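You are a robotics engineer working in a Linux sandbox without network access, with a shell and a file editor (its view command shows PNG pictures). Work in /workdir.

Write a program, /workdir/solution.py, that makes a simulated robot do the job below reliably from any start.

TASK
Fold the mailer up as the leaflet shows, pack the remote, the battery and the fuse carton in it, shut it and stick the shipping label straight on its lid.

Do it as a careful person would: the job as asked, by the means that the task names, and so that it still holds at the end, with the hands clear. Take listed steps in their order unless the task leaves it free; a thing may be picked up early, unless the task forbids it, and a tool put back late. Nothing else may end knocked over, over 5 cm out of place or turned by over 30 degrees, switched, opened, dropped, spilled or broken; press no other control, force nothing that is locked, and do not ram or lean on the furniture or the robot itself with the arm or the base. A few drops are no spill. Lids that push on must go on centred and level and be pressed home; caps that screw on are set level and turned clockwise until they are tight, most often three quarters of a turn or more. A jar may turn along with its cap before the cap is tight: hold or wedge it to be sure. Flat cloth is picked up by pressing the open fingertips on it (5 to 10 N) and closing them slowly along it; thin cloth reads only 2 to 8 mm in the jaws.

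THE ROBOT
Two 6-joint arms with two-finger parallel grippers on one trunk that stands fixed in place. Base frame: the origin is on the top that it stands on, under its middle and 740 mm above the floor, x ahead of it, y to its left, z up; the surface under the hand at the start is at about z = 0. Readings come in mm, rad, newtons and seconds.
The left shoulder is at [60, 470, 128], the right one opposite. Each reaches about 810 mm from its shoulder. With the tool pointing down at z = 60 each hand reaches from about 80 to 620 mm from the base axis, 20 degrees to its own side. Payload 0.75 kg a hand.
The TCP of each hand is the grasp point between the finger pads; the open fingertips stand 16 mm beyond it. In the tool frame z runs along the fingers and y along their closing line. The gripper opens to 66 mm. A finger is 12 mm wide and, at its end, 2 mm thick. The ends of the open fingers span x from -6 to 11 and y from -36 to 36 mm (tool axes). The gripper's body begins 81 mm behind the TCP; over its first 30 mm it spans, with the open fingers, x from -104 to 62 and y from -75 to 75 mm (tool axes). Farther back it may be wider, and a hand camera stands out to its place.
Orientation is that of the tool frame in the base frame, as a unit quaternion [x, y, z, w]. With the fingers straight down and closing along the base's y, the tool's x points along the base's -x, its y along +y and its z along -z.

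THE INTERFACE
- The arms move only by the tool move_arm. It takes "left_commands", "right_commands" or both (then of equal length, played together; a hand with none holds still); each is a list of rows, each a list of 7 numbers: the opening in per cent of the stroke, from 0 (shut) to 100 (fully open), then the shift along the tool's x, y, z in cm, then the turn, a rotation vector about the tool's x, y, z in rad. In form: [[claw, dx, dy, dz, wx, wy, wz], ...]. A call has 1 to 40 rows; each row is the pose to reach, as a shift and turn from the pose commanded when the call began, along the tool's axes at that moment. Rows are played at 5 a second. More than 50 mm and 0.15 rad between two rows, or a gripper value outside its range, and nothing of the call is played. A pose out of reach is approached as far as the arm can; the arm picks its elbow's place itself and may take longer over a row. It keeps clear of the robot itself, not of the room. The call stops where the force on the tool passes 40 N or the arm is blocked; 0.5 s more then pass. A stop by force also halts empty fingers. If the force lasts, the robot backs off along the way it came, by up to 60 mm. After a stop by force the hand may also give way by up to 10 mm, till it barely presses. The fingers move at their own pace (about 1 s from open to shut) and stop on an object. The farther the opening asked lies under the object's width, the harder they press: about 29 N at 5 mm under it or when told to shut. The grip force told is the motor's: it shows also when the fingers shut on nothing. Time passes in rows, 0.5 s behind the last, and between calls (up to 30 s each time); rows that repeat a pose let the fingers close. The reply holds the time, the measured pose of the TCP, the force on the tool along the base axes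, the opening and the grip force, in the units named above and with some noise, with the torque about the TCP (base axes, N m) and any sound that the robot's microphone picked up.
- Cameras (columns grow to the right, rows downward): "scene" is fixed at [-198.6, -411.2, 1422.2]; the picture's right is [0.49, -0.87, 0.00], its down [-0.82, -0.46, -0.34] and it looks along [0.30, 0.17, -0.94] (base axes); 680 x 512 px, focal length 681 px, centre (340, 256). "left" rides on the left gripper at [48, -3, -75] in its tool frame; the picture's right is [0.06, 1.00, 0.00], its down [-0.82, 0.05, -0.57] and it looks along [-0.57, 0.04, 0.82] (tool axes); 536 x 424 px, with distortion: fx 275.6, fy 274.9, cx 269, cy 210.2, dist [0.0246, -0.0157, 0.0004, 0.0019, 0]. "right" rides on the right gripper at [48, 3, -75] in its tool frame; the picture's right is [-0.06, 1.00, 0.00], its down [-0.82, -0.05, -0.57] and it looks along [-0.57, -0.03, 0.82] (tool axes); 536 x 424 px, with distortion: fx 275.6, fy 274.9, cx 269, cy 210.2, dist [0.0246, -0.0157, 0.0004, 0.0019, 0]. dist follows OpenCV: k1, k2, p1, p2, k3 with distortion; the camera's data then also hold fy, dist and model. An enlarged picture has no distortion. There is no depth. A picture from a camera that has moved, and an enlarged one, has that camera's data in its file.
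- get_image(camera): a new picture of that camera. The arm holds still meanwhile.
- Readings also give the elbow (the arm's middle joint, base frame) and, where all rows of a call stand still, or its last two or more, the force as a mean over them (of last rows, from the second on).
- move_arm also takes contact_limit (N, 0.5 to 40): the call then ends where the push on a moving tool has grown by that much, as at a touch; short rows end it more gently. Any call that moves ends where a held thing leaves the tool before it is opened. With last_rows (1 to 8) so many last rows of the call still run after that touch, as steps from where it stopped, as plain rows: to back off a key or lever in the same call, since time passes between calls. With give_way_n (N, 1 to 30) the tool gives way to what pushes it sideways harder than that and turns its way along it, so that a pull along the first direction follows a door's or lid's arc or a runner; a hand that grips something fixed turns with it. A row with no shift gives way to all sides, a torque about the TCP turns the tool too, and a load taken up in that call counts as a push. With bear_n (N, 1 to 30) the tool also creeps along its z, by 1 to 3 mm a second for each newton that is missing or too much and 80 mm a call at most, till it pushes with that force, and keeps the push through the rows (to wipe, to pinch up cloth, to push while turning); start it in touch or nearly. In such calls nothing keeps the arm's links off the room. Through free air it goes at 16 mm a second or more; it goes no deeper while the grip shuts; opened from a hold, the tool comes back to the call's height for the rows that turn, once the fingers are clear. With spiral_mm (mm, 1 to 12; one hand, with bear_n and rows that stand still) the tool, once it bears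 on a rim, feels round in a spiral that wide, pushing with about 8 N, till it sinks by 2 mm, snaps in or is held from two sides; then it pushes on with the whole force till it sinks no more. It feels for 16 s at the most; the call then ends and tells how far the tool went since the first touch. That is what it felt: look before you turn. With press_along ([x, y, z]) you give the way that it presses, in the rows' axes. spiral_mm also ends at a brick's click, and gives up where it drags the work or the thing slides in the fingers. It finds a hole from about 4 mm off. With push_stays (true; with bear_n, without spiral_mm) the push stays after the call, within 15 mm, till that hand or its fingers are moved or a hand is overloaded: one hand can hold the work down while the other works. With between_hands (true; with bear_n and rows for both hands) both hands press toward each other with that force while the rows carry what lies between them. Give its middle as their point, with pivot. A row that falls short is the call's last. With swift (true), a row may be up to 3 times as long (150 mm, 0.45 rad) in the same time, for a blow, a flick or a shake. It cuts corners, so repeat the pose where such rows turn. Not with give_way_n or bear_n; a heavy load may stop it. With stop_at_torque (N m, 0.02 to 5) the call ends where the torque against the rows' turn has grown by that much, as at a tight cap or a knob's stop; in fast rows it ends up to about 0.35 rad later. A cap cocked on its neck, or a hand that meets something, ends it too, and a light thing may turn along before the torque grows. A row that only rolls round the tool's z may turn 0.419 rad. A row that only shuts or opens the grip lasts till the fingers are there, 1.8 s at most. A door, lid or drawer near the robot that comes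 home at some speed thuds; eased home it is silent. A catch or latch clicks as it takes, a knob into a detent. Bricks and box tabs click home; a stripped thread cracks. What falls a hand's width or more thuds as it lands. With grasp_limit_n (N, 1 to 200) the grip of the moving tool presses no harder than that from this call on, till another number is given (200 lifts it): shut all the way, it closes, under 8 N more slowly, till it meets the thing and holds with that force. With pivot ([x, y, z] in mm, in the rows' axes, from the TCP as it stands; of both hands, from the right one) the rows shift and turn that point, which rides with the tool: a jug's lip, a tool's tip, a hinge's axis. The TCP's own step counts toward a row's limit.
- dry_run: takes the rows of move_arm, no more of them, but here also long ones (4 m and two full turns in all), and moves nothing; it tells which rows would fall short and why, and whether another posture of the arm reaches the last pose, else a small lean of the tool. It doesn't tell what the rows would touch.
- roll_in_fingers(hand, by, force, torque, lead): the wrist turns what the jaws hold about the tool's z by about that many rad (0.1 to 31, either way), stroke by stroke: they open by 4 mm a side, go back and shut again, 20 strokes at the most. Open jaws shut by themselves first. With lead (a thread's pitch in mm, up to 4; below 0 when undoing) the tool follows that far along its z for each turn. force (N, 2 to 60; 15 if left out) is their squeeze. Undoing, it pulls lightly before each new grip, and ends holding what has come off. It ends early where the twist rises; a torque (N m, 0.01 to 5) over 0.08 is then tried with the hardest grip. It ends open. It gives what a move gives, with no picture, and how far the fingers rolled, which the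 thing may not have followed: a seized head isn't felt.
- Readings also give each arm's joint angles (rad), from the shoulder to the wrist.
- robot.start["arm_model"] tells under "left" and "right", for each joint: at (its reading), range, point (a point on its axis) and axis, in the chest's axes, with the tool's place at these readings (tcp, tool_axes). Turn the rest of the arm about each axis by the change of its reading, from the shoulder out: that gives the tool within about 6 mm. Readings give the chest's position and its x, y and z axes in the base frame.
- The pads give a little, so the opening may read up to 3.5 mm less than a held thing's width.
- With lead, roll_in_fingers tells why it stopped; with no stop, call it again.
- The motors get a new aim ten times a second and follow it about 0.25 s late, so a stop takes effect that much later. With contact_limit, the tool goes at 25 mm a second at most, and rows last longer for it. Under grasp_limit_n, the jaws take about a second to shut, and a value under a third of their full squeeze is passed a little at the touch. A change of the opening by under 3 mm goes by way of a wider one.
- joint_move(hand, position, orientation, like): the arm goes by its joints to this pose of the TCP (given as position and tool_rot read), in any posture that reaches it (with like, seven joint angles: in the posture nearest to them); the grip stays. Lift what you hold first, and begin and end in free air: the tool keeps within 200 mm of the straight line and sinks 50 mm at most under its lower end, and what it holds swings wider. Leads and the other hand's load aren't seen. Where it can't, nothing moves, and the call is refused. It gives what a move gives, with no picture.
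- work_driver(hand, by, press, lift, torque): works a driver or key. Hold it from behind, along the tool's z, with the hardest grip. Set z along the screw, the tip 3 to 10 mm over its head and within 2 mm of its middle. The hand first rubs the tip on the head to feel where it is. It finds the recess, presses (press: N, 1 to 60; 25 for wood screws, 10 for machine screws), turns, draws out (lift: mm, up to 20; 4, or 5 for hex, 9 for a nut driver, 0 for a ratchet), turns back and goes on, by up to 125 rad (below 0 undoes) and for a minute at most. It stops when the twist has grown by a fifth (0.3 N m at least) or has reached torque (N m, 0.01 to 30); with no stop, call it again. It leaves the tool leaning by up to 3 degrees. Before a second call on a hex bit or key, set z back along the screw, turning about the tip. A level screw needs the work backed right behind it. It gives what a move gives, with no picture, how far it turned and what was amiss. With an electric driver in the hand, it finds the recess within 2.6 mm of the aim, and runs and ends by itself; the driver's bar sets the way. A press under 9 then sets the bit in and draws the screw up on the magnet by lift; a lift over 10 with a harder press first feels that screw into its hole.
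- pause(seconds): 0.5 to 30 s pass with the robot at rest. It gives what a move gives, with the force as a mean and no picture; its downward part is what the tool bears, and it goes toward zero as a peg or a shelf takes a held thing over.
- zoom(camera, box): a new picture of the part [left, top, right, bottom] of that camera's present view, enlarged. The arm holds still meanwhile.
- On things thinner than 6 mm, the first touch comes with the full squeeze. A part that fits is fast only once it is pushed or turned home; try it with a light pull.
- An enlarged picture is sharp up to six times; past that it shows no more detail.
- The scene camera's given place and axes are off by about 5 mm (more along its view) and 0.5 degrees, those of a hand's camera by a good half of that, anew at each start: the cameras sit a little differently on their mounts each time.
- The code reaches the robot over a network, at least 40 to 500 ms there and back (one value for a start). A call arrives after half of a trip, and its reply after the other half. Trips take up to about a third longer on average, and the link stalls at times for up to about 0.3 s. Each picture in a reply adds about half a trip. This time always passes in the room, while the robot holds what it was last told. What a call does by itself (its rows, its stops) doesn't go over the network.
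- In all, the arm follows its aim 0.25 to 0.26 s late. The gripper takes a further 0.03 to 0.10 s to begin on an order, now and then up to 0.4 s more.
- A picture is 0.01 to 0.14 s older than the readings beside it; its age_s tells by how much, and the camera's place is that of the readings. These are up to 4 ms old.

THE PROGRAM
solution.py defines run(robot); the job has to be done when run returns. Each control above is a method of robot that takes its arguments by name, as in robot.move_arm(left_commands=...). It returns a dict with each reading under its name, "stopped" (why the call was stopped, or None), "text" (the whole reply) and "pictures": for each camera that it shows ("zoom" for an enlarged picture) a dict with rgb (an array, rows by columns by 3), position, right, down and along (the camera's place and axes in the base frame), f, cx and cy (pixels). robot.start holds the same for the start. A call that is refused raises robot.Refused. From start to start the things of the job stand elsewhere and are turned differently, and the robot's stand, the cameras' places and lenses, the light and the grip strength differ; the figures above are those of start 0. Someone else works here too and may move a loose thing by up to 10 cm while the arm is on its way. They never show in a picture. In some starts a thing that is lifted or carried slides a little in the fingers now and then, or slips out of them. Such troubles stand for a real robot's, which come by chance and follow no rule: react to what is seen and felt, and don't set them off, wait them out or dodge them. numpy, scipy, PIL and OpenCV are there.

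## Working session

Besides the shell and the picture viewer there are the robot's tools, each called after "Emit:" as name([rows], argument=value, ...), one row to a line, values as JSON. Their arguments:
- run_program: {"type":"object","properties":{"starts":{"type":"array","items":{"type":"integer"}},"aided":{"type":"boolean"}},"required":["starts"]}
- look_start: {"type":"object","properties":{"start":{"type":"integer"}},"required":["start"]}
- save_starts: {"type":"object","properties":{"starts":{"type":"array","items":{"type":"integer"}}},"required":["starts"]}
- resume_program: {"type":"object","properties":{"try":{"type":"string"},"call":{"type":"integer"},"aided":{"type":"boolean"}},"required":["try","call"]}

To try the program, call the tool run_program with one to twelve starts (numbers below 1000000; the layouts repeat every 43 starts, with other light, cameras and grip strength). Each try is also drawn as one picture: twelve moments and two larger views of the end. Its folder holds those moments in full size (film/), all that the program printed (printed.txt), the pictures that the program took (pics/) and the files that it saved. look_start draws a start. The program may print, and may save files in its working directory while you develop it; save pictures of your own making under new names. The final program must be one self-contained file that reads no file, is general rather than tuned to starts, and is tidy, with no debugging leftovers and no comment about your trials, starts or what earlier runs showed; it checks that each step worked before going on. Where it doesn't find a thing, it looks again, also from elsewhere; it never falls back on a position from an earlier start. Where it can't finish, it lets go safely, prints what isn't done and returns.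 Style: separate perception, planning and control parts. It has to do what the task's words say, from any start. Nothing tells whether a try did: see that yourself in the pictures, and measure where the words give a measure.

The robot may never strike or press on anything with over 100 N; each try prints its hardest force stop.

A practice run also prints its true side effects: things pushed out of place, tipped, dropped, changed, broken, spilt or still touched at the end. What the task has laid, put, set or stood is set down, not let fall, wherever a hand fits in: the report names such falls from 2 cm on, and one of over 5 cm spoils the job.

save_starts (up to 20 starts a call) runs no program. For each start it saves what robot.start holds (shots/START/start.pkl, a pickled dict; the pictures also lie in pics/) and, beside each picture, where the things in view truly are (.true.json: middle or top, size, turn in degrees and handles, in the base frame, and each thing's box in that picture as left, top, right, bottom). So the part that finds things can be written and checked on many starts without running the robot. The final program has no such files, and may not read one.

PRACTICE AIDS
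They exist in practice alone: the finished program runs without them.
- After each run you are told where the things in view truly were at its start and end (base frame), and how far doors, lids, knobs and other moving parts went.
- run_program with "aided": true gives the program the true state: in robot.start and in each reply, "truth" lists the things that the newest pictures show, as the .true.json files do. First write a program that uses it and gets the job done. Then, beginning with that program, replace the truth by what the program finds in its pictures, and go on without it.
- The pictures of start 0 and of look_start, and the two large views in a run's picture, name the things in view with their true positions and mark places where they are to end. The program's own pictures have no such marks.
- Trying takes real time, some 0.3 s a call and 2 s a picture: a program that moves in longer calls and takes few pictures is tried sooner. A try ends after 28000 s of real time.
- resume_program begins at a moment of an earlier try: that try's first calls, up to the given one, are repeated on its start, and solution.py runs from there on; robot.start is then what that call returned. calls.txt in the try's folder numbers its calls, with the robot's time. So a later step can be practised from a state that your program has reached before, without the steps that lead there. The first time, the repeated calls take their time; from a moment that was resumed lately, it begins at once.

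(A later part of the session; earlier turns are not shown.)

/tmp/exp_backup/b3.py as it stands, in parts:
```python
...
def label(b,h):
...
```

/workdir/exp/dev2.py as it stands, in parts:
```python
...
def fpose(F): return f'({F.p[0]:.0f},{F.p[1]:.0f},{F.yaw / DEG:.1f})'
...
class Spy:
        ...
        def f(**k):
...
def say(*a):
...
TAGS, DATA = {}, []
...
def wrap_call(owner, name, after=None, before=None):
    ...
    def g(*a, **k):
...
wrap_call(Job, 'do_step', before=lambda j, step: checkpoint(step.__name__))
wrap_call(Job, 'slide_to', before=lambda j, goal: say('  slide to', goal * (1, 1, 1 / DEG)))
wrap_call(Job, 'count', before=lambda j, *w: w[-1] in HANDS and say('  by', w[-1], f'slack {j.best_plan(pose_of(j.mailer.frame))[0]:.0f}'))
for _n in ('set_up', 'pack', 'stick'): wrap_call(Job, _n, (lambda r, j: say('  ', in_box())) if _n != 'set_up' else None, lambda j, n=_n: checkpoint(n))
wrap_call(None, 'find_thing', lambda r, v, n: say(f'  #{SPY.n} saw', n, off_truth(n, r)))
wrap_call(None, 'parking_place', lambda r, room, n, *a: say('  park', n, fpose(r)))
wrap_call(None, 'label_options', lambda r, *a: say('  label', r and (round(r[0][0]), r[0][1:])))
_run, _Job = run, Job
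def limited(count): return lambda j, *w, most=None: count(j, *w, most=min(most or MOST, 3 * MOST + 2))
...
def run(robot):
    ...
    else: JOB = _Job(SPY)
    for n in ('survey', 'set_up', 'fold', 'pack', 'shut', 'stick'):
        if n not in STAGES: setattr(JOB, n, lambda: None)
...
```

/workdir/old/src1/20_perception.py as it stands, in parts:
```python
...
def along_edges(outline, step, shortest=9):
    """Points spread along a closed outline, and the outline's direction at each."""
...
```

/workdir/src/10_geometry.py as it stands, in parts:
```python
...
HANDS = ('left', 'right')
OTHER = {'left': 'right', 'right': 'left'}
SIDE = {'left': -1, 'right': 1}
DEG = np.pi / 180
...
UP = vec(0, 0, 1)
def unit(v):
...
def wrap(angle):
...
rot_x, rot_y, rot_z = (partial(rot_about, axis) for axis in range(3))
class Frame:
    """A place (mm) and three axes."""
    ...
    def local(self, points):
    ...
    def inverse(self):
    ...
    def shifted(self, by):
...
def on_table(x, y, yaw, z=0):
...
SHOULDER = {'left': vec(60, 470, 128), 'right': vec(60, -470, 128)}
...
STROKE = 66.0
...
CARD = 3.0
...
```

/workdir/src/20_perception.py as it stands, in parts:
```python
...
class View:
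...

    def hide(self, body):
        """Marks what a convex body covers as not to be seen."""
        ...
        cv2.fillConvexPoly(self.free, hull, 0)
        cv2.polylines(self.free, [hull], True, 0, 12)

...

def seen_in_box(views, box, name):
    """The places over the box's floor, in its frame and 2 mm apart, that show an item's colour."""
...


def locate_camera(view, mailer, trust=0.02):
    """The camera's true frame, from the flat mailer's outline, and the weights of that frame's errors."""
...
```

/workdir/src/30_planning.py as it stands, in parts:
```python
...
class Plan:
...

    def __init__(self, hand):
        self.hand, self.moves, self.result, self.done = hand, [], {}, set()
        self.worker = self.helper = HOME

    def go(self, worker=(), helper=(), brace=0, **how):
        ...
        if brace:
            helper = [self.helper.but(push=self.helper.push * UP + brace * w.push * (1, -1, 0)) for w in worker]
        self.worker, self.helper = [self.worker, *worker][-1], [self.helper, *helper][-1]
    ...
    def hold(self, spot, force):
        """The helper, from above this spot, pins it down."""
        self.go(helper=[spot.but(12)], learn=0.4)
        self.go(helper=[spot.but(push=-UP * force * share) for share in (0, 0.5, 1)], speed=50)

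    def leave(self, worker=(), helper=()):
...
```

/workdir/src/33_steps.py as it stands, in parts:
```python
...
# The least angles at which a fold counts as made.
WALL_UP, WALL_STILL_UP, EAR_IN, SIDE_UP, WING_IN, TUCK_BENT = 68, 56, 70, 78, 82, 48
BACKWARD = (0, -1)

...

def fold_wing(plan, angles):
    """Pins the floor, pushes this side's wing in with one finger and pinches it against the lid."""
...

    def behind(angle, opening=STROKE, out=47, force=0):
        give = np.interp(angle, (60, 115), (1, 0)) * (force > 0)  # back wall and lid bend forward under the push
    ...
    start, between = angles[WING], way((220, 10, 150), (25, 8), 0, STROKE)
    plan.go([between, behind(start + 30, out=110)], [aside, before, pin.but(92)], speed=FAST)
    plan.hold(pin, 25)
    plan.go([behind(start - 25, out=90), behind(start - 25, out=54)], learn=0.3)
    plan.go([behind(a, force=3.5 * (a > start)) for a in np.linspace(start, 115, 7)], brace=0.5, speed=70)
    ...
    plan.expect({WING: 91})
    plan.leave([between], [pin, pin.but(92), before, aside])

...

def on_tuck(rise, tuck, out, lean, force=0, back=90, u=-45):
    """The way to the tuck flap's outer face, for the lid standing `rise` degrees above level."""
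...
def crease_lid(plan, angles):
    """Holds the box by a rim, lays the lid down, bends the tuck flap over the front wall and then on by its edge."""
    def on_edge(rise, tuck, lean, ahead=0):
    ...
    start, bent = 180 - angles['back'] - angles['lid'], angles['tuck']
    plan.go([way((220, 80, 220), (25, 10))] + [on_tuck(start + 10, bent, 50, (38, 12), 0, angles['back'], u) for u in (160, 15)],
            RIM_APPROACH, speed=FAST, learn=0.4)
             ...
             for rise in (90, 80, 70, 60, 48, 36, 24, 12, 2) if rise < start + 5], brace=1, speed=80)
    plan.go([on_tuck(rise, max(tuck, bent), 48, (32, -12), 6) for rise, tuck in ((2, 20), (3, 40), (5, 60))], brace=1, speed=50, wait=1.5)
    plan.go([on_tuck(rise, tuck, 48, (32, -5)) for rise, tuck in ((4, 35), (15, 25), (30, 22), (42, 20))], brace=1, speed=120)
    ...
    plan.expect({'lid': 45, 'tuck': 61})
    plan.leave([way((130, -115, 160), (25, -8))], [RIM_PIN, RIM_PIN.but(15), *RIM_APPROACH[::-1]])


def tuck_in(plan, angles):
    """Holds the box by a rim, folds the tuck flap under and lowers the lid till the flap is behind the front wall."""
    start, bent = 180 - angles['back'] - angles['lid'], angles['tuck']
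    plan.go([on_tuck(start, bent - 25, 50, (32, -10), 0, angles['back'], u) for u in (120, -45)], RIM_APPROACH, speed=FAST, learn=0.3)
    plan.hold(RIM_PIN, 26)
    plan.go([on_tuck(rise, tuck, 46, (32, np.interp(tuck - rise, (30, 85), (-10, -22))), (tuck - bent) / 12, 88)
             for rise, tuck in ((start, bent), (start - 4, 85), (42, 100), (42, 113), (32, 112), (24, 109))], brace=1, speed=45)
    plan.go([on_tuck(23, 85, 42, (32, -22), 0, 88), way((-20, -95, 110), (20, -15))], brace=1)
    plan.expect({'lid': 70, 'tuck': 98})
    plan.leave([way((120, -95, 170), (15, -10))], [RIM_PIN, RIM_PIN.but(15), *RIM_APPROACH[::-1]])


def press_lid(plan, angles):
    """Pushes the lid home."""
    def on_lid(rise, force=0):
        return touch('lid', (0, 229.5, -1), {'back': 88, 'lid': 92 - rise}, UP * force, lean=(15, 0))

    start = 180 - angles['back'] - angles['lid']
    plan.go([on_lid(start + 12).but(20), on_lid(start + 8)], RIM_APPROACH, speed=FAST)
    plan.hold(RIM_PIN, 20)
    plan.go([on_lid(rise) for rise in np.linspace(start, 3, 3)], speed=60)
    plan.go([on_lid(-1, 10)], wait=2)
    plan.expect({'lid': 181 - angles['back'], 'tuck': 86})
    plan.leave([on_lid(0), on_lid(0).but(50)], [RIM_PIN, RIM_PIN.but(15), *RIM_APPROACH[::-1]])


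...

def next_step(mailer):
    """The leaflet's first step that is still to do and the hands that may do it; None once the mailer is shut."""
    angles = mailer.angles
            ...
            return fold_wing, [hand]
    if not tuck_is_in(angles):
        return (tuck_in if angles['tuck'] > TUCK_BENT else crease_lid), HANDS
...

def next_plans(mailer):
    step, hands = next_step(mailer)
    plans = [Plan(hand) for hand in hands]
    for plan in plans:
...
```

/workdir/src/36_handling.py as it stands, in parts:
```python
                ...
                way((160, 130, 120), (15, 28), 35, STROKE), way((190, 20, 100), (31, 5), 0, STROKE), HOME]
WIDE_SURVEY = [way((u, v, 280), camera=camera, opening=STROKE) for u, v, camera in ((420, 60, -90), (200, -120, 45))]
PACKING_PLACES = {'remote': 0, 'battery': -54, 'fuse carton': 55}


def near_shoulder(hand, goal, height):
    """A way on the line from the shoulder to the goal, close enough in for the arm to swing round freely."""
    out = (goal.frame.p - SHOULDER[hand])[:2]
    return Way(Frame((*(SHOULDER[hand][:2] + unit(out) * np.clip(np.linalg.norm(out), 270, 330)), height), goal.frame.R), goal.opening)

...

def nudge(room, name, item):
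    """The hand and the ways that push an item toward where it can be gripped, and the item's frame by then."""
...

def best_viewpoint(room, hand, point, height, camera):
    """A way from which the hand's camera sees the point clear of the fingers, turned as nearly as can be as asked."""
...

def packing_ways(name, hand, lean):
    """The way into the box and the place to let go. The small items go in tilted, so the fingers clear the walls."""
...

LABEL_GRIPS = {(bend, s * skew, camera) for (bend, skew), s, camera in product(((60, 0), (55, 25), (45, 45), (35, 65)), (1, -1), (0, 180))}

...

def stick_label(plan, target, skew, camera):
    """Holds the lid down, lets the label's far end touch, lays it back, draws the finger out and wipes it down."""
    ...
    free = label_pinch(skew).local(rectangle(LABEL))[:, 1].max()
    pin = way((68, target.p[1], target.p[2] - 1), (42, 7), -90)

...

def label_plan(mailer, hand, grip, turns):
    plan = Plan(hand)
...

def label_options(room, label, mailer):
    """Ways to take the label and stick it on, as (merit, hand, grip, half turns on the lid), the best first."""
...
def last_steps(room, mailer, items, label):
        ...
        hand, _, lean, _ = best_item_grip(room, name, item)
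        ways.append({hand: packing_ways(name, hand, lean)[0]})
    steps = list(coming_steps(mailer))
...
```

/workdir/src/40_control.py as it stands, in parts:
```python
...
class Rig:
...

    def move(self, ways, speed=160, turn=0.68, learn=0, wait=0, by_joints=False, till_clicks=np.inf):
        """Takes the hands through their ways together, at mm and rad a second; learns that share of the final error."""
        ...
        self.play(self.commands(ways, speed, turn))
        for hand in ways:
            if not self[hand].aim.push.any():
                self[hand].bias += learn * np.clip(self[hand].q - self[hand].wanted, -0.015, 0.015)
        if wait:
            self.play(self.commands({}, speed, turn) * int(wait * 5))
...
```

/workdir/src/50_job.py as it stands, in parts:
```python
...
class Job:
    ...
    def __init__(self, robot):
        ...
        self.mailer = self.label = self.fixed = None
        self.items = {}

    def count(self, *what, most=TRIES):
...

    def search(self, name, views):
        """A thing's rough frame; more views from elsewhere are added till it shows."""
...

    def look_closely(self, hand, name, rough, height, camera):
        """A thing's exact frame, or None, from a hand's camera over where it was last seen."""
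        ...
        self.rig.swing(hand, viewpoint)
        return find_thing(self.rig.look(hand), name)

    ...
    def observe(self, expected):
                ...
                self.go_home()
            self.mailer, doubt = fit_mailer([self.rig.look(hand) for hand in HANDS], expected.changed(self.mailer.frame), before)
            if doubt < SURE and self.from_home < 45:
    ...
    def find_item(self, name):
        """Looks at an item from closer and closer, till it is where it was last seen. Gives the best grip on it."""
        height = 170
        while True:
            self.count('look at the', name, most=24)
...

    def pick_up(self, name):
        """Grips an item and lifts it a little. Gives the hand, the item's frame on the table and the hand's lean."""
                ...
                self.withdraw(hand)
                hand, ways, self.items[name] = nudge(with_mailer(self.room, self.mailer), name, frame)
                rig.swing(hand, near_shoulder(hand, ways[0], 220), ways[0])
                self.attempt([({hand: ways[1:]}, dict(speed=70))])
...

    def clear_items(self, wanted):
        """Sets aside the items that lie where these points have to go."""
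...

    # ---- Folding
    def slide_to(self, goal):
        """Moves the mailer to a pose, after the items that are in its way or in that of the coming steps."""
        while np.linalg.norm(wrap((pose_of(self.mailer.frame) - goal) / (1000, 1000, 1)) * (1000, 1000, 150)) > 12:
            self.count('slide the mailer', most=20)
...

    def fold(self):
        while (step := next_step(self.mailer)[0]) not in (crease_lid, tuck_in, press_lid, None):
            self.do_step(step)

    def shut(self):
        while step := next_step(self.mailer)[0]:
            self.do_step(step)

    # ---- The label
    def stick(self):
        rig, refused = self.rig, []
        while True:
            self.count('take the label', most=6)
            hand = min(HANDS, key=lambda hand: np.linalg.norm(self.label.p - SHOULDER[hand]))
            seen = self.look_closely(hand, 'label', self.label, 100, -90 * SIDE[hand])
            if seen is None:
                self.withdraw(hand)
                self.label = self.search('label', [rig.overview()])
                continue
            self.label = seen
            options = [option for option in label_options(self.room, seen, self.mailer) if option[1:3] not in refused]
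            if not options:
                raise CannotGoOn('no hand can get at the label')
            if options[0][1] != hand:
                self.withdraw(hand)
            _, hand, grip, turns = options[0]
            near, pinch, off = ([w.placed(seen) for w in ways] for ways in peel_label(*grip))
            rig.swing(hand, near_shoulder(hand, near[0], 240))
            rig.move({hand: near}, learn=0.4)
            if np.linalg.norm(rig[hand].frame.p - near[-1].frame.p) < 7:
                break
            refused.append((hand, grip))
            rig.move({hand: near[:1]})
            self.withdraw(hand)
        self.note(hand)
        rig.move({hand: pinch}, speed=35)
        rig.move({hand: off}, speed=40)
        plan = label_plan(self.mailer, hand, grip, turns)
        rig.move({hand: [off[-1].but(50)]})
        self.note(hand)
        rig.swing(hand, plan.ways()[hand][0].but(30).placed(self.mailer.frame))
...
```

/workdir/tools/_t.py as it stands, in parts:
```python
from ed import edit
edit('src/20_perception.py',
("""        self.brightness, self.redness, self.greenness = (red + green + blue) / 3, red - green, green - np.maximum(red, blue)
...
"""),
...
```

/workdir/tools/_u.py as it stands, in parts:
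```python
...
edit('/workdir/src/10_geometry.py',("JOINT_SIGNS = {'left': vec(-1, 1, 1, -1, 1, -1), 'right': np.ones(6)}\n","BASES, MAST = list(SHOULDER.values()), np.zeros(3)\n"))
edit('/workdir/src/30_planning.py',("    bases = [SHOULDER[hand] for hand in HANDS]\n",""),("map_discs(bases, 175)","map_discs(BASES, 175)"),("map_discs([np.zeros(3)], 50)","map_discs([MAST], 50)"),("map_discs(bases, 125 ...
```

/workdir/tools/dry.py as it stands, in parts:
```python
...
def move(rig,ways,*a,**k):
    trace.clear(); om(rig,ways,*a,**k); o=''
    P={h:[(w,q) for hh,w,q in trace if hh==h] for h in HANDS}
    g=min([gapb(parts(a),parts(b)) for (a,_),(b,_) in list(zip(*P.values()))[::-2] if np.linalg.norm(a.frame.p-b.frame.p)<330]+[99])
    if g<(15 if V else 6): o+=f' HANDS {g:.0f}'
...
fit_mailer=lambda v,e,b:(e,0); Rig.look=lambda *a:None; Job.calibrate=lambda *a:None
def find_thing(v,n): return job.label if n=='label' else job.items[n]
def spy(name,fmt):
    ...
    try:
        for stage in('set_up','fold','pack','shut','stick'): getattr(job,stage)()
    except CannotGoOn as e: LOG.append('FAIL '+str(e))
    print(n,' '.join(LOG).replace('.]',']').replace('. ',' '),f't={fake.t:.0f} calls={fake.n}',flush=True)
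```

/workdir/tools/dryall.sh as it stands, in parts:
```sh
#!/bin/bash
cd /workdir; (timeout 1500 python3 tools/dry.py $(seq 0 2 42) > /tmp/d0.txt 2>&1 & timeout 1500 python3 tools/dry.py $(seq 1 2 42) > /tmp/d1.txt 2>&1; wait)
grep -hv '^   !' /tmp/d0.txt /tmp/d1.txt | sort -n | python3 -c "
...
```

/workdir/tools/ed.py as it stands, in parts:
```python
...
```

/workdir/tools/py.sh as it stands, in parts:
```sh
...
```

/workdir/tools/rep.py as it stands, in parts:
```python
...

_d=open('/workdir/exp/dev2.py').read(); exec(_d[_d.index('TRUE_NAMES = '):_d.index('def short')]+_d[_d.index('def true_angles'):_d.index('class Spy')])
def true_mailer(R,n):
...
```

```bash
cd /workdir
tools/py.sh <<'E'
from ed import edit
edit('src/20_perception.py',("def seen_in_box","def locate_camera",'''def find_in_box(views, mailer, name):
    """An item's rough frame in the mailer's frame, if it lies in the open box."""
    for view, panel in product(views, list(PANELS)[1:]):
        view.hide((mailer.frame @ panel_frame(panel, mailer.angles))(PANEL_RIMS[panel]), 1)
    found = search_thing(views, name, mailer.frame.p)
    found = found and mailer.frame.inverse() @ found
    return found if found and (np.abs(found.p[:2]) < (85, 55)).all() else None


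'''),
("def hide(self, body):","def hide(self, body, margin=6):"),("True, 0, 12)","True, 0, 2 * margin)"))
edit('src/30_planning.py',
("""    def __init__(self, hand):
        self.hand, self.moves, self.result, self.done = hand, [], {}, set()""","""    def __init__(self, hand, done=()):
        self.hand, self.moves, self.result, self.done = hand, [], {}, set(done)"""),
("        self.worker = self.helper = HOME\n","        self.worker = self.helper = self.pin = HOME\n"),
("helper = [self.helper.but(push=self.helper.push * UP + brace","helper = [self.pin.but(push=self.pin.push + brace"),
("""        self.go(helper=[spot.but(12)], learn=0.4)
        self.go(helper=[spot.but(push=-UP * force * share) for share in (0, 0.5, 1)], speed=50)
""","""        self.pin = spot.but(push=spot.push - UP * force)
        self.go(helper=[spot.but(12)], learn=0.4)
        self.go(helper=[spot.but(push=self.pin.push * share) for share in (0, 0.5, 1)], speed=50, within=9)
"""))
edit('src/33_steps.py',
("def fold_wing(","    def behind(angle, opening=STROKE, out=47",'''def hold_box(plan, worker, force=26):
    """The helper pins the box, by the floor or once packed by a rim, while the worker comes near. Gives its way back."""
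    if 'packed' in plan.done:
        pin = way((94.5, -10, 75), (47, 9), -90, push=(-3, 0, 0))
        near = [way((200, -20, 140), (25, 8), -90), way((125, -10, 97), (47, 9), -90)]
    else:
        pin = way((5, -13, 2.5), (2, -8), 90)
        near = [way((190, -65, 130), (15, -8), 90), way((15, -65, 100), (2, -8), 90), pin.but(92)]
    plan.go(worker, near, speed=FAST)
    plan.hold(pin, force)
    return [pin.but(), pin.but(15), *near[::-1]]


def fold_wing(plan, angles):
    """Pushes this side's wing in with one finger and pinches it against the lid."""
'''),
("""    plan.go([between, behind(start + 30, out=110)], [aside, before, pin.but(92)], speed=FAST)
    plan.hold(pin, 25)
""","""    way_back = hold_box(plan, [between, behind(min(start + 30, 45), out=110)])
"""),
("    plan.leave([between], [pin, pin.but(92)","def on_tuck",'''    plan.leave([between], way_back)


def lean_lid(plan, angles):
    """Bends the lid back, so that its wings leave the way into the box free."""
    def on_flap(slope, force=0, u=55):
        return touch('tuck', (u, 268, CARD + 1), {'back': 84, 'lid': slope - 84}, -UP * force, lean=(20, -14))

    start = angles['back'] + angles['lid']
    way_back = hold_box(plan, [on_flap(start + 10, u=u).but(up) for u, up in ((150, 25), (150, 25), (55, 8))])
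    plan.go([on_flap(slope, 2) for slope in np.linspace(start, 40, 5)], brace=0.5, speed=100, wait=1)
    plan.go([on_flap(slope) for slope in (55, 70, 86)], brace=0.5)
    plan.expect({'back': 86, 'lid': -16})
    plan.leave([on_flap(86, u=150).but(25)], way_back)


'''),
("""    \"\"\"Holds the box by a rim, lays the lid down, bends""","""    \"\"\"Lays the lid down and bends"""),
("    plan.go([way((220, 80, 220), (25, 10))]","    plan.go([on_tuck(rise, max(tuck, bent), 48",'''    behind = [on_tuck(start + 9, bent, 50, (38, 12), 0, angles['back'], u) for u in (140, 15)]
    way_back = hold_box(plan, [way((220, 80, 220), (25, 10)), *behind])
    plan.go([on_tuck(rise, bent, np.interp(rise, (0, 90), (42, 50)), (32 + rise / 15, rise / 4 - 10), 2, u=min(rise * 0.66 - 45, 15))
             for rise in (110, 100, 90, 80, 70, 60, 48, 36, 24, 12, 2) if rise < start + 5], brace=1, speed=80)
'''),
("plan.leave([way((130, -115, 160), (25, -8))], [RIM_PIN, RIM_PIN.but(15), *RIM_APPROACH[::-1]])","plan.leave([way((130, -115, 160), (25, -8))], way_back)"),
("def tuck_in(","def next_step",'''def tuck_in(plan, angles):
    """Folds the tuck flap under and lowers the lid till the flap is behind the front wall."""
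    start, bent = 180 - angles['back'] - angles['lid'], angles['tuck']
    way_back = hold_box(plan, [on_tuck(start, bent - 25, 50, (32, -10), 0, angles['back'], u) for u in (120, -45)])
    plan.go([on_tuck(rise, tuck, 50, (30, np.interp(tuck - rise, (30, 85), (-10, -24))), (tuck - bent) / 10, 84)
             for rise, tuck in ((start, bent), (47, 85), (46, 103), (44, 117), (34, 118), (25, 112))], brace=1, speed=45)
    plan.go([on_tuck(23, 85, 42, (32, -22), 0, 88), way((-20, -95, 110), (20, -15))], brace=1)
    plan.expect({'lid': 80, 'tuck': 95})
    plan.leave([way((120, -95, 170), (15, -10))], way_back)


def press_lid(plan, angles):
    """Pushes the lid home."""
    def on_lid(rise, force=0):
        return touch('lid', (0, 229.5, -1), {'back': 86, 'lid': 94 - rise}, UP * force, lean=(15, 0))

    start = 180 - angles['back'] - angles['lid']
    way_back = hold_box(plan, [on_lid(start + 12).but(20), on_lid(start + 8)], 20)
    plan.go([on_lid(rise) for rise in np.linspace(start, 3, 3)], speed=60)
    plan.go([on_lid(-1, 10)], wait=2)
    plan.expect({'lid': 181 - angles['back'], 'tuck': 84})
    plan.leave([on_lid(0), on_lid(0).but(50)], way_back)


'''),
("    if not tuck_is_in(angles):","def next_plans",'''    slope = angles['back'] + angles['lid']
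    if 'packed' not in mailer.done:
        return (lean_lid, HANDS) if slope > LID_BACK else (None, ())
    if slope < LID_DOWN or angles['tuck'] < TUCK_IN:
        return (tuck_in if angles['tuck'] > TUCK_BENT else crease_lid), HANDS
    return (press_lid, HANDS) if slope < LID_SHUT else (None, ())


'''),
("None once the mailer is shut.","None when it is time to pack or to label."),
("plans = [Plan(hand) for hand in hands]","plans = [Plan(hand, mailer.done) for hand in hands]"),
("WING_IN, TUCK_BENT = 68, 56, 70, 78, 82, 48\n","WING_IN, TUCK_BENT, TUCK_IN = 68, 56, 70, 78, 82, 48, 72\n# Slopes of the lid, from lying flat behind the box.\nLID_BACK, LID_DOWN, LID_SHUT = 80, 152, 177\n"))
edit('src/36_handling.py',
("PACKING_PLACES = {'remote': 0, 'battery': -54, 'fuse carton': 55}\n",""),
("def nudge(","def best_viewpoint",'''def nudges(room, name, item):
    """Pushes that bring an item toward where it can be gripped, as (merit, hand, ways, its frame by then), the best first."""
    options, others = [], room.without(name)
    for quarter, length in product(range(4), (60, 110)):
        along = (item.R @ rot_z(quarter * np.pi / 2))[:, 0]
        pushed = item.shifted(length * along)
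        gain = min(best_item_grip(room, name, pushed)[3], 30) - length / 10
        free = others.gaps(pushed(along_edges(rectangle(ITEMS[name]), 10)[0])).min()
        for hand, lean, camera in product(HANDS, (-20, 5, 22, 38), (90, -90)):
            x, y, _ = SHOULDER[hand] - item.p
            start = item.p - along * ITEMS[name][quarter % 2] / 2 + 5 * UP
            ways = [way(start + along * by + UP * up, unit((x, y)) * lean, np.arctan2(y, x) / DEG + camera)
                    for by, up in ((-12 - abs(lean) / 2, 45), (-12 - abs(lean) / 2, 0), (length - 5, 0), (length - 15, 45))]
            slack = spare(others, hand, ways)
            options.append((gain + 3 * min(slack, free, 6) + min(slack, 25) - abs(lean) / 10, hand, ways, pushed))
    return sorted(options, key=lambda option: -option[0])


'''),
("def packing_ways","LABEL_GRIPS",'''def packing_place(name, packed):
    """An item's frame in the box: as far as can be from those in it already, or on top of them if there is no room."""
    half = ITEMS[name][0] / 2
    places = np.arange(half - 75, 76 - half)
    spans = [frame(rectangle(ITEMS[other]))[:, 0] for other, frame in packed.items()]
    gaps = np.min([200 - places, *(np.maximum(span.min() - places, places - span.max()) - half for span in spans)], 0)
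    return Frame((places[gaps.argmax()], 2, CARD + ITEMS[name][2] * (gaps.max() < 0)))


def packing_ways(name, hand, lean, place):
    """The ways into the box, down to the place, and out. Near a side wall the hand tilts, so that its fingers clear it."""
    (u, v, _), (width, length, _) = place.p, ITEMS[name]
    tilt = -np.sign(u) * np.interp(abs(u) + width / 2, (52, 75), (0, 18)) * DEG
    put = item_grip(lean).but(opening=width - 5).placed(place @ Frame(UP * (0.5 + abs(np.sin(tilt)) * width / 2), rot_y(tilt)))
    over = [Way(Frame(p, put.frame.R), put.opening) for p in ((0.6 * u, -55, 114), (0.6 * u, v, 104))]
    way_in = [way((200, -70, 125), (5, -12), 90, put.opening).on_side_of(hand), *over]
    down = [put.placed(Frame((-0.3 * u, 0, 26))), put.but(8), put]
    # A long item goes against the back wall, to leave room for the tuck flap.
    down.append(put.placed(Frame((0, 7 * (length > 80), 0))))
    loose = down[-1].but(opening=width + 6).placed(Frame((9 * tilt, 0, 0)))
    return way_in, down, [w.but(opening=loose.opening) for w in (loose, down[0], *way_in[::-1])]


'''),
("def stick_label(","    pin = way((68",'''def show_label(hand, skew, camera):
    """The way that shows the held label to the other hand, and the frame in which the label should then be."""
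    in_hand = (label_pinch(skew) @ way((0, 0, 0), (0, -90), camera).frame).inverse()
    ways = [way((20, 0, 170), (18, 0), bearing).on_side_of(hand) for bearing in (70, -70)]
    shown = min(ways, key=lambda w: (w.frame @ in_hand).R[0, 2] * SIDE[hand])
    return shown, shown.frame @ in_hand


def stick_label(plan, target, held_at, camera):
    """Holds the lid down, lets the label's far end touch, lays it back, draws the finger out and wipes it down."""
    pinch, s = target @ held_at, SIDE[plan.hand]
    free = held_at.local(rectangle(LABEL))[:, 1].max()
'''),
("def label_plan(","def label_options",'''def label_plan(mailer, hand, grip, turns, slip=Frame()):
    plan, (_, skew, camera) = Plan(hand), grip
    stick_label(plan, label_place(mailer) @ on_table(0, 0, turns * np.pi), slip @ label_pinch(skew), camera)
    return plan


'''),
("        ways.append({hand: packing_ways(name, hand, lean)[0]})",None,'''        ways.append({hand: packing_ways(name, hand, lean, packing_place(name, {}))[0]})
    steps = list(coming_steps(mailer.changed(done=['packed'])))
    return steps[:1] + [([some], mailer.points()) for some in ways] + steps[1:]


'''))
edit('src/40_control.py',
('''by_joints=False, till_clicks=np.inf):''','''by_joints=False, till_clicks=np.inf, within=np.inf):'''),
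('''        for hand in ways:
            if not self[hand].aim.push.any():
                self[hand].bias += learn * np.clip(self[hand].q - self[hand].wanted, -0.015, 0.015)
''','''        for arm in map(self.arms.get, ways):
            if np.linalg.norm(arm.frame.p - arm.aim.frame.p) > within:
                raise Blocked(f'the {arm.hand} hand missed its place')
            if not arm.aim.push.any():
                arm.bias += learn * np.clip(arm.q - arm.wanted, -0.015, 0.015)
'''))
edit('src/50_job.py',
("        self.items = {}\n","        self.items, self.packed, self.views = {}, {}, []\n"),
("    def search(self","    def look_closely",'''    def search(self, name, views, near=None, not_at=()):
        """A thing's rough frame; more views from elsewhere are added till it shows."""
        for w in [None, *WIDE_SURVEY]:
            if w:
                self.go_home()
                views += self.look_from([w], on_table(*BEST_STATION)) + [self.rig.overview()]
                self.go_home()
            frame = search_thing(views, name, near, not_at)
            if frame:
                return frame
        raise CannotGoOn(f'the {name} is not to be seen')

'''),
("find_thing(self.rig.look(hand), name)","find_thing(self.rig.look(hand), name, rough.p)"),
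("""            self.mailer, doubt = fit_mailer([self.rig.look(hand) for hand in HANDS], expected""","""            self.views = [self.rig.look(hand) for hand in HANDS]
            self.mailer, doubt = fit_mailer(self.views, expected"""),
("        height = 170\n","    def pick_up",'''        height, close, missed = FAR_LOOK, CLOSE_LOOK, []
        while True:
            self.count('look at the', name, most=24)
            last = self.items[name]
            hand, frame, *_ = best_item_grip(with_mailer(self.room, self.mailer), name, last)
            seen = self.look_closely(hand, name, frame, height, frame.yaw / DEG + 90)
            if seen:
                self.items[name] = seen
                grip = best_item_grip(with_mailer(self.room, self.mailer), name, seen)
                if grip[0] != hand:
                    self.withdraw(hand)
                elif height == close and np.linalg.norm(seen.p - last.p) < 15 and np.cos(grip[1].yaw - frame.yaw) > 0:
                    return grip
            elif height < FAR_LOOK:
                close += 20
            else:
                self.withdraw(hand)
                missed_before = [place for place in missed if np.linalg.norm(place - last.p) < 20]
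                missed.append(last.p)
                self.items[name] = self.search(name, [self.rig.overview()], missed[0], missed_before)
            height = close if seen else FAR_LOOK

'''),
("""                hand, ways, self.items[name] = nudge(with_mailer(self.room, self.mailer), name, frame)
""","""                _, hand, ways, self.items[name] = nudges(with_mailer(self.room, self.mailer), name, frame)[2 * self.tries['nudge the', name]]
                self.count('nudge the', name, most=6)
"""),
("    def clear_items","    # ---- Folding",'''    def set_down(self, hand, name, lean, place):
        grip = item_grip(lean).but(opening=ITEMS[name][0] - 5).placed(place)
        self.attempt([({hand: [grip.but(30)]}, {}), ({hand: [grip.but(0.5)]}, dict(speed=60)), ({hand: [grip.but(0.5, STROKE)]}, {})])
        self.items[name] = place
        self.withdraw(hand)

    def clear_items(self, wanted):
        """Sets aside the items that lie where these points have to go."""
        for name in self.items:
            if self.room.only(name).gaps(wanted).min() < 14:
                hand, frame, lean = self.pick_up(name)
                place = parking_place(with_mailer(self.room, self.mailer), name, hand, frame, lean, wanted[wanted[:, 2] < 35])
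                self.set_down(hand, name, lean, place)

    def put_in(self, name):
        """Carries an item into the box. Gives its place there if the hand kept hold of it all the way."""
        rig, place = self.rig, packing_place(name, self.packed)
        hand, origin, lean = self.pick_up(name)
        way_in, down, way_out = ([w.placed(self.mailer.frame) for w in ways] for ways in packing_ways(name, hand, lean, place))
        lifted = near_shoulder(hand, rig[hand].aim, 110)
        rig.move({hand: [lifted]})
        rig.swing(hand, way_in[0])
        if not self.holds(hand, name):
            return None
        try:
            rig.move({hand: way_in[1:]}, learn=0.3)
            rig.move({hand: down[:1]}, speed=90, learn=0.3, within=8)
            rig.move({hand: down[1:]}, speed=40)
        except Blocked:
            rig.move({hand: way_in[::-1]})
            rig.swing(hand, lifted)
            return self.set_down(hand, name, lean, origin)
        held = self.holds(hand, name)
        rig.move({hand: way_out[:1]})
        rig.move({hand: way_out[1:]})
        return place if held else None

    def pack(self):
        fixed = self.room.without(*ITEMS)
        self.slide_to(best_station(fixed, last_steps(fixed, self.mailer, self.items, self.label)), 25)
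        while self.items:
            name = next(iter(self.items))
            self.count('pack the', name)
            place = self.put_in(name)
            self.observe(self.mailer)
            place = find_in_box(self.views, self.mailer, name) or place
            if place:
                self.packed[name] = place
                del self.items[name]
        self.mailer.done.add('packed')

'''),
("def slide_to(self, goal):","def slide_to(self, goal, within=12):"),("(1000, 1000, 150)) > 12:","(1000, 1000, 150)) > within:"),
("    def fold(self):",None,'''    def fold(self):
        while step := next_step(self.mailer)[0]:
            self.do_step(step)

    # ---- The label
    def find_label(self):
        """Looks at the label closely. Gives the hand that did."""
        while True:
            self.count('look at the label', most=8)
            hand = min(HANDS, key=lambda hand: np.linalg.norm(self.label.p - SHOULDER[hand]))
            seen = self.look_closely(hand, 'label', self.label, 100 + 10 * self.tries['look at the label',], -90 * SIDE[hand])
            if seen:
                self.label = seen
                return hand
            self.withdraw(hand)
            self.label = self.search('label', [self.rig.overview()], self.label.p)

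    def peel(self):
        """Pinches the label's free end and draws it off the feeder. Gives the hand, its grip and the half turns to make."""
        rig, refused = self.rig, []
        while True:
            looking = self.find_label()
            options = [option for option in label_options(self.room, self.label, self.mailer) if option[1:3] not in refused]
            if not options:
                raise CannotGoOn('no hand can get at the label')
            _, hand, grip, turns = options[0]
            if hand != looking:
                self.withdraw(looking)
            near, pinch, off = ([w.placed(self.label) for w in ways] for ways in peel_label(*grip))
            try:
                rig.swing(hand, near_shoulder(hand, near[0], 240))
                rig.move({hand: near}, learn=0.4, within=7)
                break
            except Blocked:
                refused.append((hand, grip))
                rig.let_go()
                self.withdraw(hand)
        self.note(hand)
        rig.move({hand: pinch}, speed=35)
        self.note(hand)
        rig.move({hand: off}, speed=40)
        rig.move({hand: [off[-1].but(50)]})
        return hand, grip, turns

    def stick(self):
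        rig, box = self.rig, self.mailer.frame
        while True:
            hand, grip, turns = self.peel()
            shown, expected = show_label(hand, *grip[1:])
            rig.swing(hand, shown.but(20).placed(box), shown.placed(box))
            seen = SLABS['label'].fit(rig.look(OTHER[hand]), rig[hand].frame @ shown.frame.inverse() @ expected, (12, 6, 3))
            left_behind = not seen and search_thing([rig.overview()], 'label', self.label.p)
            if not left_behind or np.linalg.norm(left_behind.p - self.label.p) > 30:
                break
            self.go_home()
        slip = seen.inverse() @ rig[hand].frame @ shown.frame.inverse() @ expected if seen else Frame()
        plan = label_plan(self.mailer, hand, grip, turns, slip)
        rig.swing(hand, plan.ways()[hand][0].but(30).placed(box))
        self.attempt(plan.moves, box)
        self.observe(self.mailer)
        self.fold()
        target = self.mailer.frame @ label_place(self.mailer)
        found = [SLABS['label'].fit(view, target, (14, 7, 3)) for view in self.views]
        if not any(frame and abs(wrap(frame.yaw - target.yaw)) < 5 * DEG for frame in found):
            raise CannotGoOn('the label is not seen to lie straight on the lid')

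    def note(self, hand):
        self.rig.look(hand)


def run(robot):
    job = Job(robot)
    stages = [(job.survey, 'finding the things'), (job.set_up, 'placing the mailer'), (job.fold, 'folding the mailer'),
              (job.pack, 'packing the items'), (job.fold, 'shutting the lid'), (job.stick, 'sticking the label on')]
    for i, (stage, _) in enumerate(stages):
        try:
            stage()
        except (CannotGoOn, Blocked, robot.Refused) as reason:
            print(f'Stopped: {reason}. Not done: {", ".join(name for _, name in stages[i:])}.')
            job.rig.let_go()
            return


'''))
edit('src/36_handling.py',("WIDE_SURVEY = [","\n\n\ndef near_shoulder","""WIDE_SURVEY = [way((u, v, 285), camera=camera, opening=STROKE)
               for u, v, camera in ((250, -150, -90), (420, 60, -90), (200, -120, 45), (270, 70, 90))]
FAR_LOOK, CLOSE_LOOK = 170, 90"""))
edit('tools/dry.py',("om(rig,ways,*a,**k); o=''\n","om(rig,ways,*a,**k); o=''\n    if not trace: return\n"),("def find_thing(v,n):","find_in_box=lambda *a:None; SLABS['label'].fit=lambda v,f,r:f\ndef find_thing(v,n,near):"),("'pack','shut','stick'","'pack','fold','stick'"),
("except CannotGoOn as e","except (CannotGoOn,Blocked) as e"))
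edit('exp/dev2.py',("lambda r, v, n: say(f'  #{SPY.n} saw'","lambda r, v, n, near: say(f'  #{SPY.n} saw'"),("before=lambda j, goal: say","before=lambda j, goal, *a: say"),
("_run, _Job = run, Job","""wrap_call(None, 'find_in_box', lambda r, v, m, n: say('  in box', n, r and fpose(r)))
wrap_call(None, 'nudges', lambda r, room, n, *a: say('  nudge', n, round(r[0][0])))
wrap_call(SLABS['label'], 'fit', lambda r, v, f, *a: (DATA.append(('label', v.n, f, r)), say('  label fit', r and fpose(f.inverse() @ r))))
_run, _Job = run, Job"""),("'pack', 'shut', 'stick'):","'pack', 'stick'):"))
E
grep -n "self.fixed" src/50_job.py | head; cd tools; (python3 dry.py 57 39 > /tmp/d0.txt 2>&1 & python3 dry.py 5 16 > /tmp/d1.txt 2>&1; wait); cat /tmp/d0.txt /tmp/d1.txt | cut -c1-900
```

```text
9:        self.mailer = self.label = self.fixed = None
19:        return furnish(self.fixed, self.items, self.label)
34:        slack = self.fixed.slack({hand: [HOME.on_side_of(hand)] for hand in HANDS}, poses)
85:        self.fixed = fixtures(clear_table(views + [rig.scene]), self.mailer, self.items, self.label)
Traceback (most recent call last):
  File "/workdir/tools/dry.py", line 87, in <module>
    fake=Fake(n); job=Job(fake); T=truth(n); F=lambda k,z=0:on_table(*T[k]['centre'][:2],T[k]['yaw']*DEG,z); LOG=[]; TAG.clear()
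  File "/workdir/tools/dry.py", line 25, in __init__
    def __init__(s,n): s.start=pickle.load(open(f'/workdir/shots/{n}/start.pkl','rb')); s.t=0; s.n=0
                                           ~~~~^^^^^^^^^^^^^^^^^^^^^^^^^^^^^^^^^^^^^^
FileNotFoundError: [Errno 2] No such file or directory: '/workdir/shots/57/start.pkl'
   ! raise_front: plan.go([under(6)] + [under(a, min(5.5, a / 10), n ->  HANDS 3
   ! stick_label: plan.go([wipe(*spot) for spot in strokes], speed=6 ->  HANDS 4
5 STATION[300 -75 -97] path-44 cage28/28 slide PARK bat[ 272 -487] slide slide raise_fro(l22) raise_bac(r18) STATION[ 315 -165  -90] path87 slide PARK rem[ 407 -490] slide slide fold_ears(l14) STATION[270   0 -90] path85 slide fold_ears(r20) break_sid(r29) roll_side(r24) break_sid(l20) roll_side(l19) STATION[ 240 -105  -76] path113 slide fold_wing(l7) STATION[285   0 -90] path119 slide fold_wing(r19) lean_lid(l19) LABEL -3('left', (35, -65, 0), 0) STATION[300 -45 -90] path143 slide slide slide slide crease_li(r16) tuck_in(l40) press_lid(l40) LABEL -3('left', (35, -65, 0), 0) stick_lab(l16) t=805 calls=305
   ! go_home: self.rig.move({hand: [HOME.on_side_of(hand).p ->  r:tall -38
   ! raise_front: plan.go([under(6)] + [under(a, min(5.5, a / 10), n ->  HANDS 3
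   ! fold_ears: plan.go([behind(start + 50, 80, 88), behind(start, ->  r:tall 2
   ! hold_box: plan.go(worker, near, speed=FAST) ->  r:tall -9
   ! lean_lid: plan.leave([on_flap(86, u=150).but(25)], way_back) ->  r:tall -9
   ! swing: self.move({hand: ways}, FAST, 0.73, learn, by ->  l:bases -16
   ! slide ->  l:bases -16
   ! peel: rig.move({hand: near}, learn=0.4, within=7) ->  r:bases -0
   ! peel: rig.move({hand: pinch}, speed=35) ->  r:bases 3
   ! stick_label: plan.go([lower_tip(0.32 * free, 0.75 * free), lowe ->  HANDS -1
   ! stick_label: plan.go([lower_tip(7, 6, opening) for opening in ( ->  HANDS -1
16 STATION[300 105 -90] path53 cage13/13 slide PARK rem[485 357] slide slide raise_fro(r18) raise_bac(l19) fold_ears(l11) STATION[ 315  150 -111] path80 slide PARK rem[525 397] slide slide fold_ears(r-4) break_sid(r36) STATION[270  60 -83] path70 slide roll_side(r19) break_sid(l19) roll_side(l19) fold_wing(l19) STATION[ 255   15 -111] path90 slide fold_wing(r20) lean_lid(l15) LABEL -16('right', (55, -25, 0), 0) STATION[285  15 -90] path73 slide slide slide slide slide crease_li(l10) tuck_in(r32) press_lid(r41) LABEL -16('right', (55, -25, 0), 0) stick_lab(r17) t=859 calls=316
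```

```bash
cd /workdir && tools/py.sh <<'E'
from rep import *
from layouts import truth
T=truth(16); print({k:(T[k]['centre'],T[k]['yaw']) for k in (*ITEMS,'shipping label','mailer')}, [k for k in T if 'mailer' not in k])
E
python3 tools/mont.py /tmp/a.png 2 0.9 shots/{16,33,37,7}/pics/000_scene.png
```

```text
{'remote': ([405.0, 337.0, 8.0], -149.0), 'battery': ([31.0, 232.0, 8.0], 157.0), 'fuse carton': ([196.0, 431.0, 8.0], -135.0), 'shipping label': ([162.0, -340.0, 75.0], -78.0), 'mailer': ([242.0, 31.0, 2.0], -77.0)} ['remote', 'battery', 'fuse carton', 'shipping label', 'leaflet', 'label feeder']
```

View /tmp/a.png

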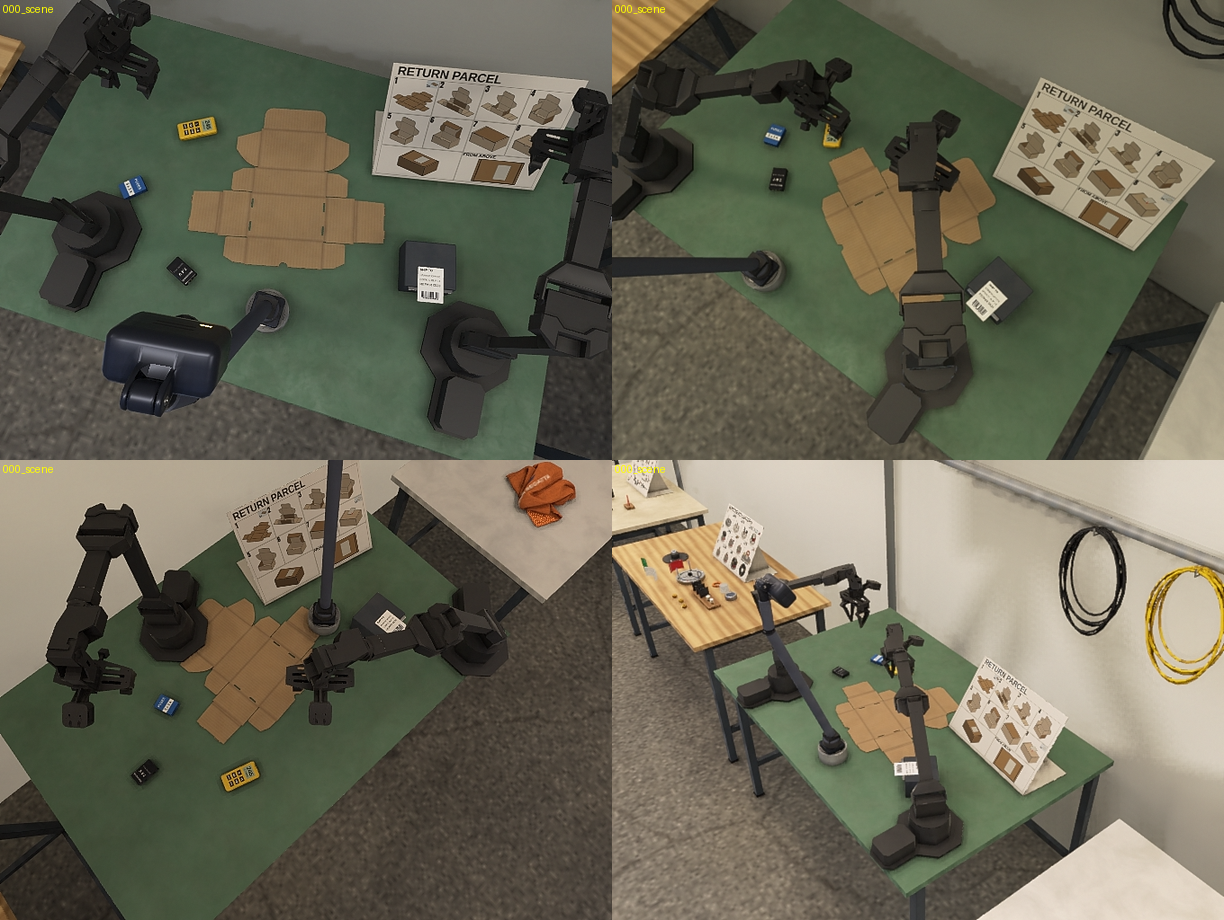

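```bash
cd /workdir && cat > tools/lay.py <<'E'
from rep import *
from layouts import truth
def layout(n):
    T=truth(n); F=lambda k,z=0:on_table(*T[k]['centre'][:2],T[k]['yaw']*DEG,z)
    mailer=Mailer(F('mailer')); items={k:F(k) for k in ITEMS}; label=F('shipping label',75); g=map_grid(0)
    clear=(g[...,0]<690)
    if 'leaflet' in T: clear&=~map_area(F('leaflet')(rectangle(T['leaflet']['size'])))
    return fixtures(clear,mailer,items,label),items,label
BOX={**as_seen_by('left',LATCHED),**LATCHED,'front':88,'back':85,('wing',1):90,('wing',-1):90}
E
tools/py.sh <<'E'
from lay import *
fixed,items,label=layout(16); room=furnish(fixed,items,label); n='fuse carton'
print(best_item_grip(room,n,items[n])[::3])
for m,h,ws,p in nudges(room,n,items[n])[:6]: print(round(m),h,ws[1].frame.p,ws[1].frame.R[:,2],p.p,room.without(n).gaps(swept({h:ws})).min().round(),reach_slack({h:ws}))
for k in range(43):
    fixed,items,label=layout(k); room=furnish(fixed,items,label)
    o=label_options(room.without(*ITEMS),label,Mailer(on_table(*BEST_STATION),{**BOX,'lid':95,'tuck':85}))
    print(k,[round(s) for n in items if (s:=best_item_grip(room,n,items[n])[3])<12],fpose(label),o and (round(o[0][0]),o[0][1][0],*o[0][2:]),end=' | ' if k%2==0 else '\n')
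E
```

```text
('left', np.float64(-2.8962391316890717))
-59 left [165.6 400.6   5. ] [-0.3  0.1 -0.9] [273.8 508.8   0. ] -16.0 [50.1]
-61 left [165.6 400.6   5. ] [-0.3  0.1 -0.9] [273.8 508.8   0. ] -17.0 [49.6]
-67 left [165.6 400.6   5. ] [-0.3  0.1 -0.9] [238.4 473.4   0. ] -16.0 [50.1]
-70 left [165.6 400.6   5. ] [-0.3  0.1 -0.9] [238.4 473.4   0. ] -17.0 [49.6]
-107 left [226.4 461.4   5. ] [-0.3  0.1 -0.9] [153.6 388.6   0. ] -13.0 [51.5]
-108 left [226.4 461.4   5. ] [-0.3  0.1 -0.9] [153.6 388.6   0. ] -14.0 [51.1]
0 [] (231,-466,-107.0) (-7, 'r', (35, -65, 180), 1) | 1 [] (410,-336,-81.0) (9, 'r', (60, 0, 0), 0)
2 [] (232,-490,-55.0) (4, 'r', (45, 45, 180), 0) | 3 [] (226,-418,-113.0) (6, 'r', (45, -45, 180), 1)
4 [] (290,-330,-82.0) (9, 'r', (60, 0, 0), 0) | 5 [] (38,272,166.0) (-3, 'l', (35, -65, 0), 0)
6 [] (413,-357,-79.0) (9, 'r', (60, 0, 0), 0) | 7 [] (121,-270,-123.0) (9, 'r', (60, 0, 0), 0)
8 [] (284,-417,-102.0) (4, 'r', (35, -65, 180), 1) | 9 [] (330,-294,-95.0) (9, 'r', (60, 0, 0), 0)
10 [] (354,-391,-70.0) (9, 'r', (60, 0, 0), 0) | 11 [] (230,-351,-83.0) (-7, 'r', (35, -65, 180), 1)
12 [] (183,-327,-88.0) (6, 'r', (45, -45, 180), 1) | 13 [-13] (180,-285,-124.0) (9, 'r', (60, 0, 0), 0)
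14 [] (354,-377,-89.0) (9, 'r', (60, 0, 0), 0) | 15 [] (271,-412,-84.0) (-5, 'r', (35, -65, 180), 1)
16 [-3] (162,-340,-78.0) (-16, 'r', (55, -25, 0), 0) | 17 [] (246,-478,-67.0) (2, 'r', (45, 45, 180), 0)
18 [] (335,-268,-97.0) (9, 'r', (60, 0, 0), 0) | 19 [] (301,-382,-66.0) (4, 'r', (45, 45, 180), 0)
20 [] (344,-436,-75.0) (9, 'r', (60, 0, 0), 0) | 21 [] (314,-395,-114.0) (9, 'r', (60, 0, 0), 0)
22 [] (275,-359,-71.0) (4, 'r', (35, -65, 180), 1) | 23 [] (208,-350,-113.0) (6, 'r', (45, -45, 180), 1)
24 [] (189,-305,-82.0) (6, 'r', (45, -45, 180), 1) | 25 [] (341,-280,-118.0) (9, 'r', (60, 0, 0), 0)
26 [-18] (120,-314,-67.0) (6, 'r', (45, -45, 180), 1) | 27 [] (255,-481,-115.0) (4, 'r', (35, -65, 180), 1)
28 [] (304,-286,-101.0) (9, 'r', (60, 0, 0), 0) | 29 [] (270,-294,-116.0) (9, 'r', (60, 0, 0), 0)
30 [] (367,-395,-103.0) (9, 'r', (60, 0, 0), 0) | 31 [10] (418,-390,-102.0) (9, 'r', (60, 0, 0), 0)
32 [] (280,-390,-99.0) (1, 'r', (35, -65, 180), 1) | 33 [] (254,-501,-102.0) (-34, 'r', (35, 65, 180), 0)
34 [6] (406,-233,-113.0) (9, 'r', (60, 0, 0), 0) | 35 [] (394,-462,-89.0) (9, 'r', (60, 0, 0), 0)
36 [1] (319,-371,-121.0) (9, 'r', (60, 0, 0), 0) | 37 [] (39,200,140.0) (4, 'l', (45, -45, 0), 0)
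38 [] (326,-414,-86.0) (9, 'r', (60, 0, 0), 0) | 39 [] (122,-225,-78.0) (-2, 'r', (60, 0, 0), 0)
40 [] (247,-270,-121.0) (9, 'r', (60, 0, 0), 0) | 41 [] (195,-363,-104.0) (6, 'r', (45, -45, 180), 1)
42 [] (257,-399,-95.0) (4, 'r', (35, -65, 180), 1) | 
```

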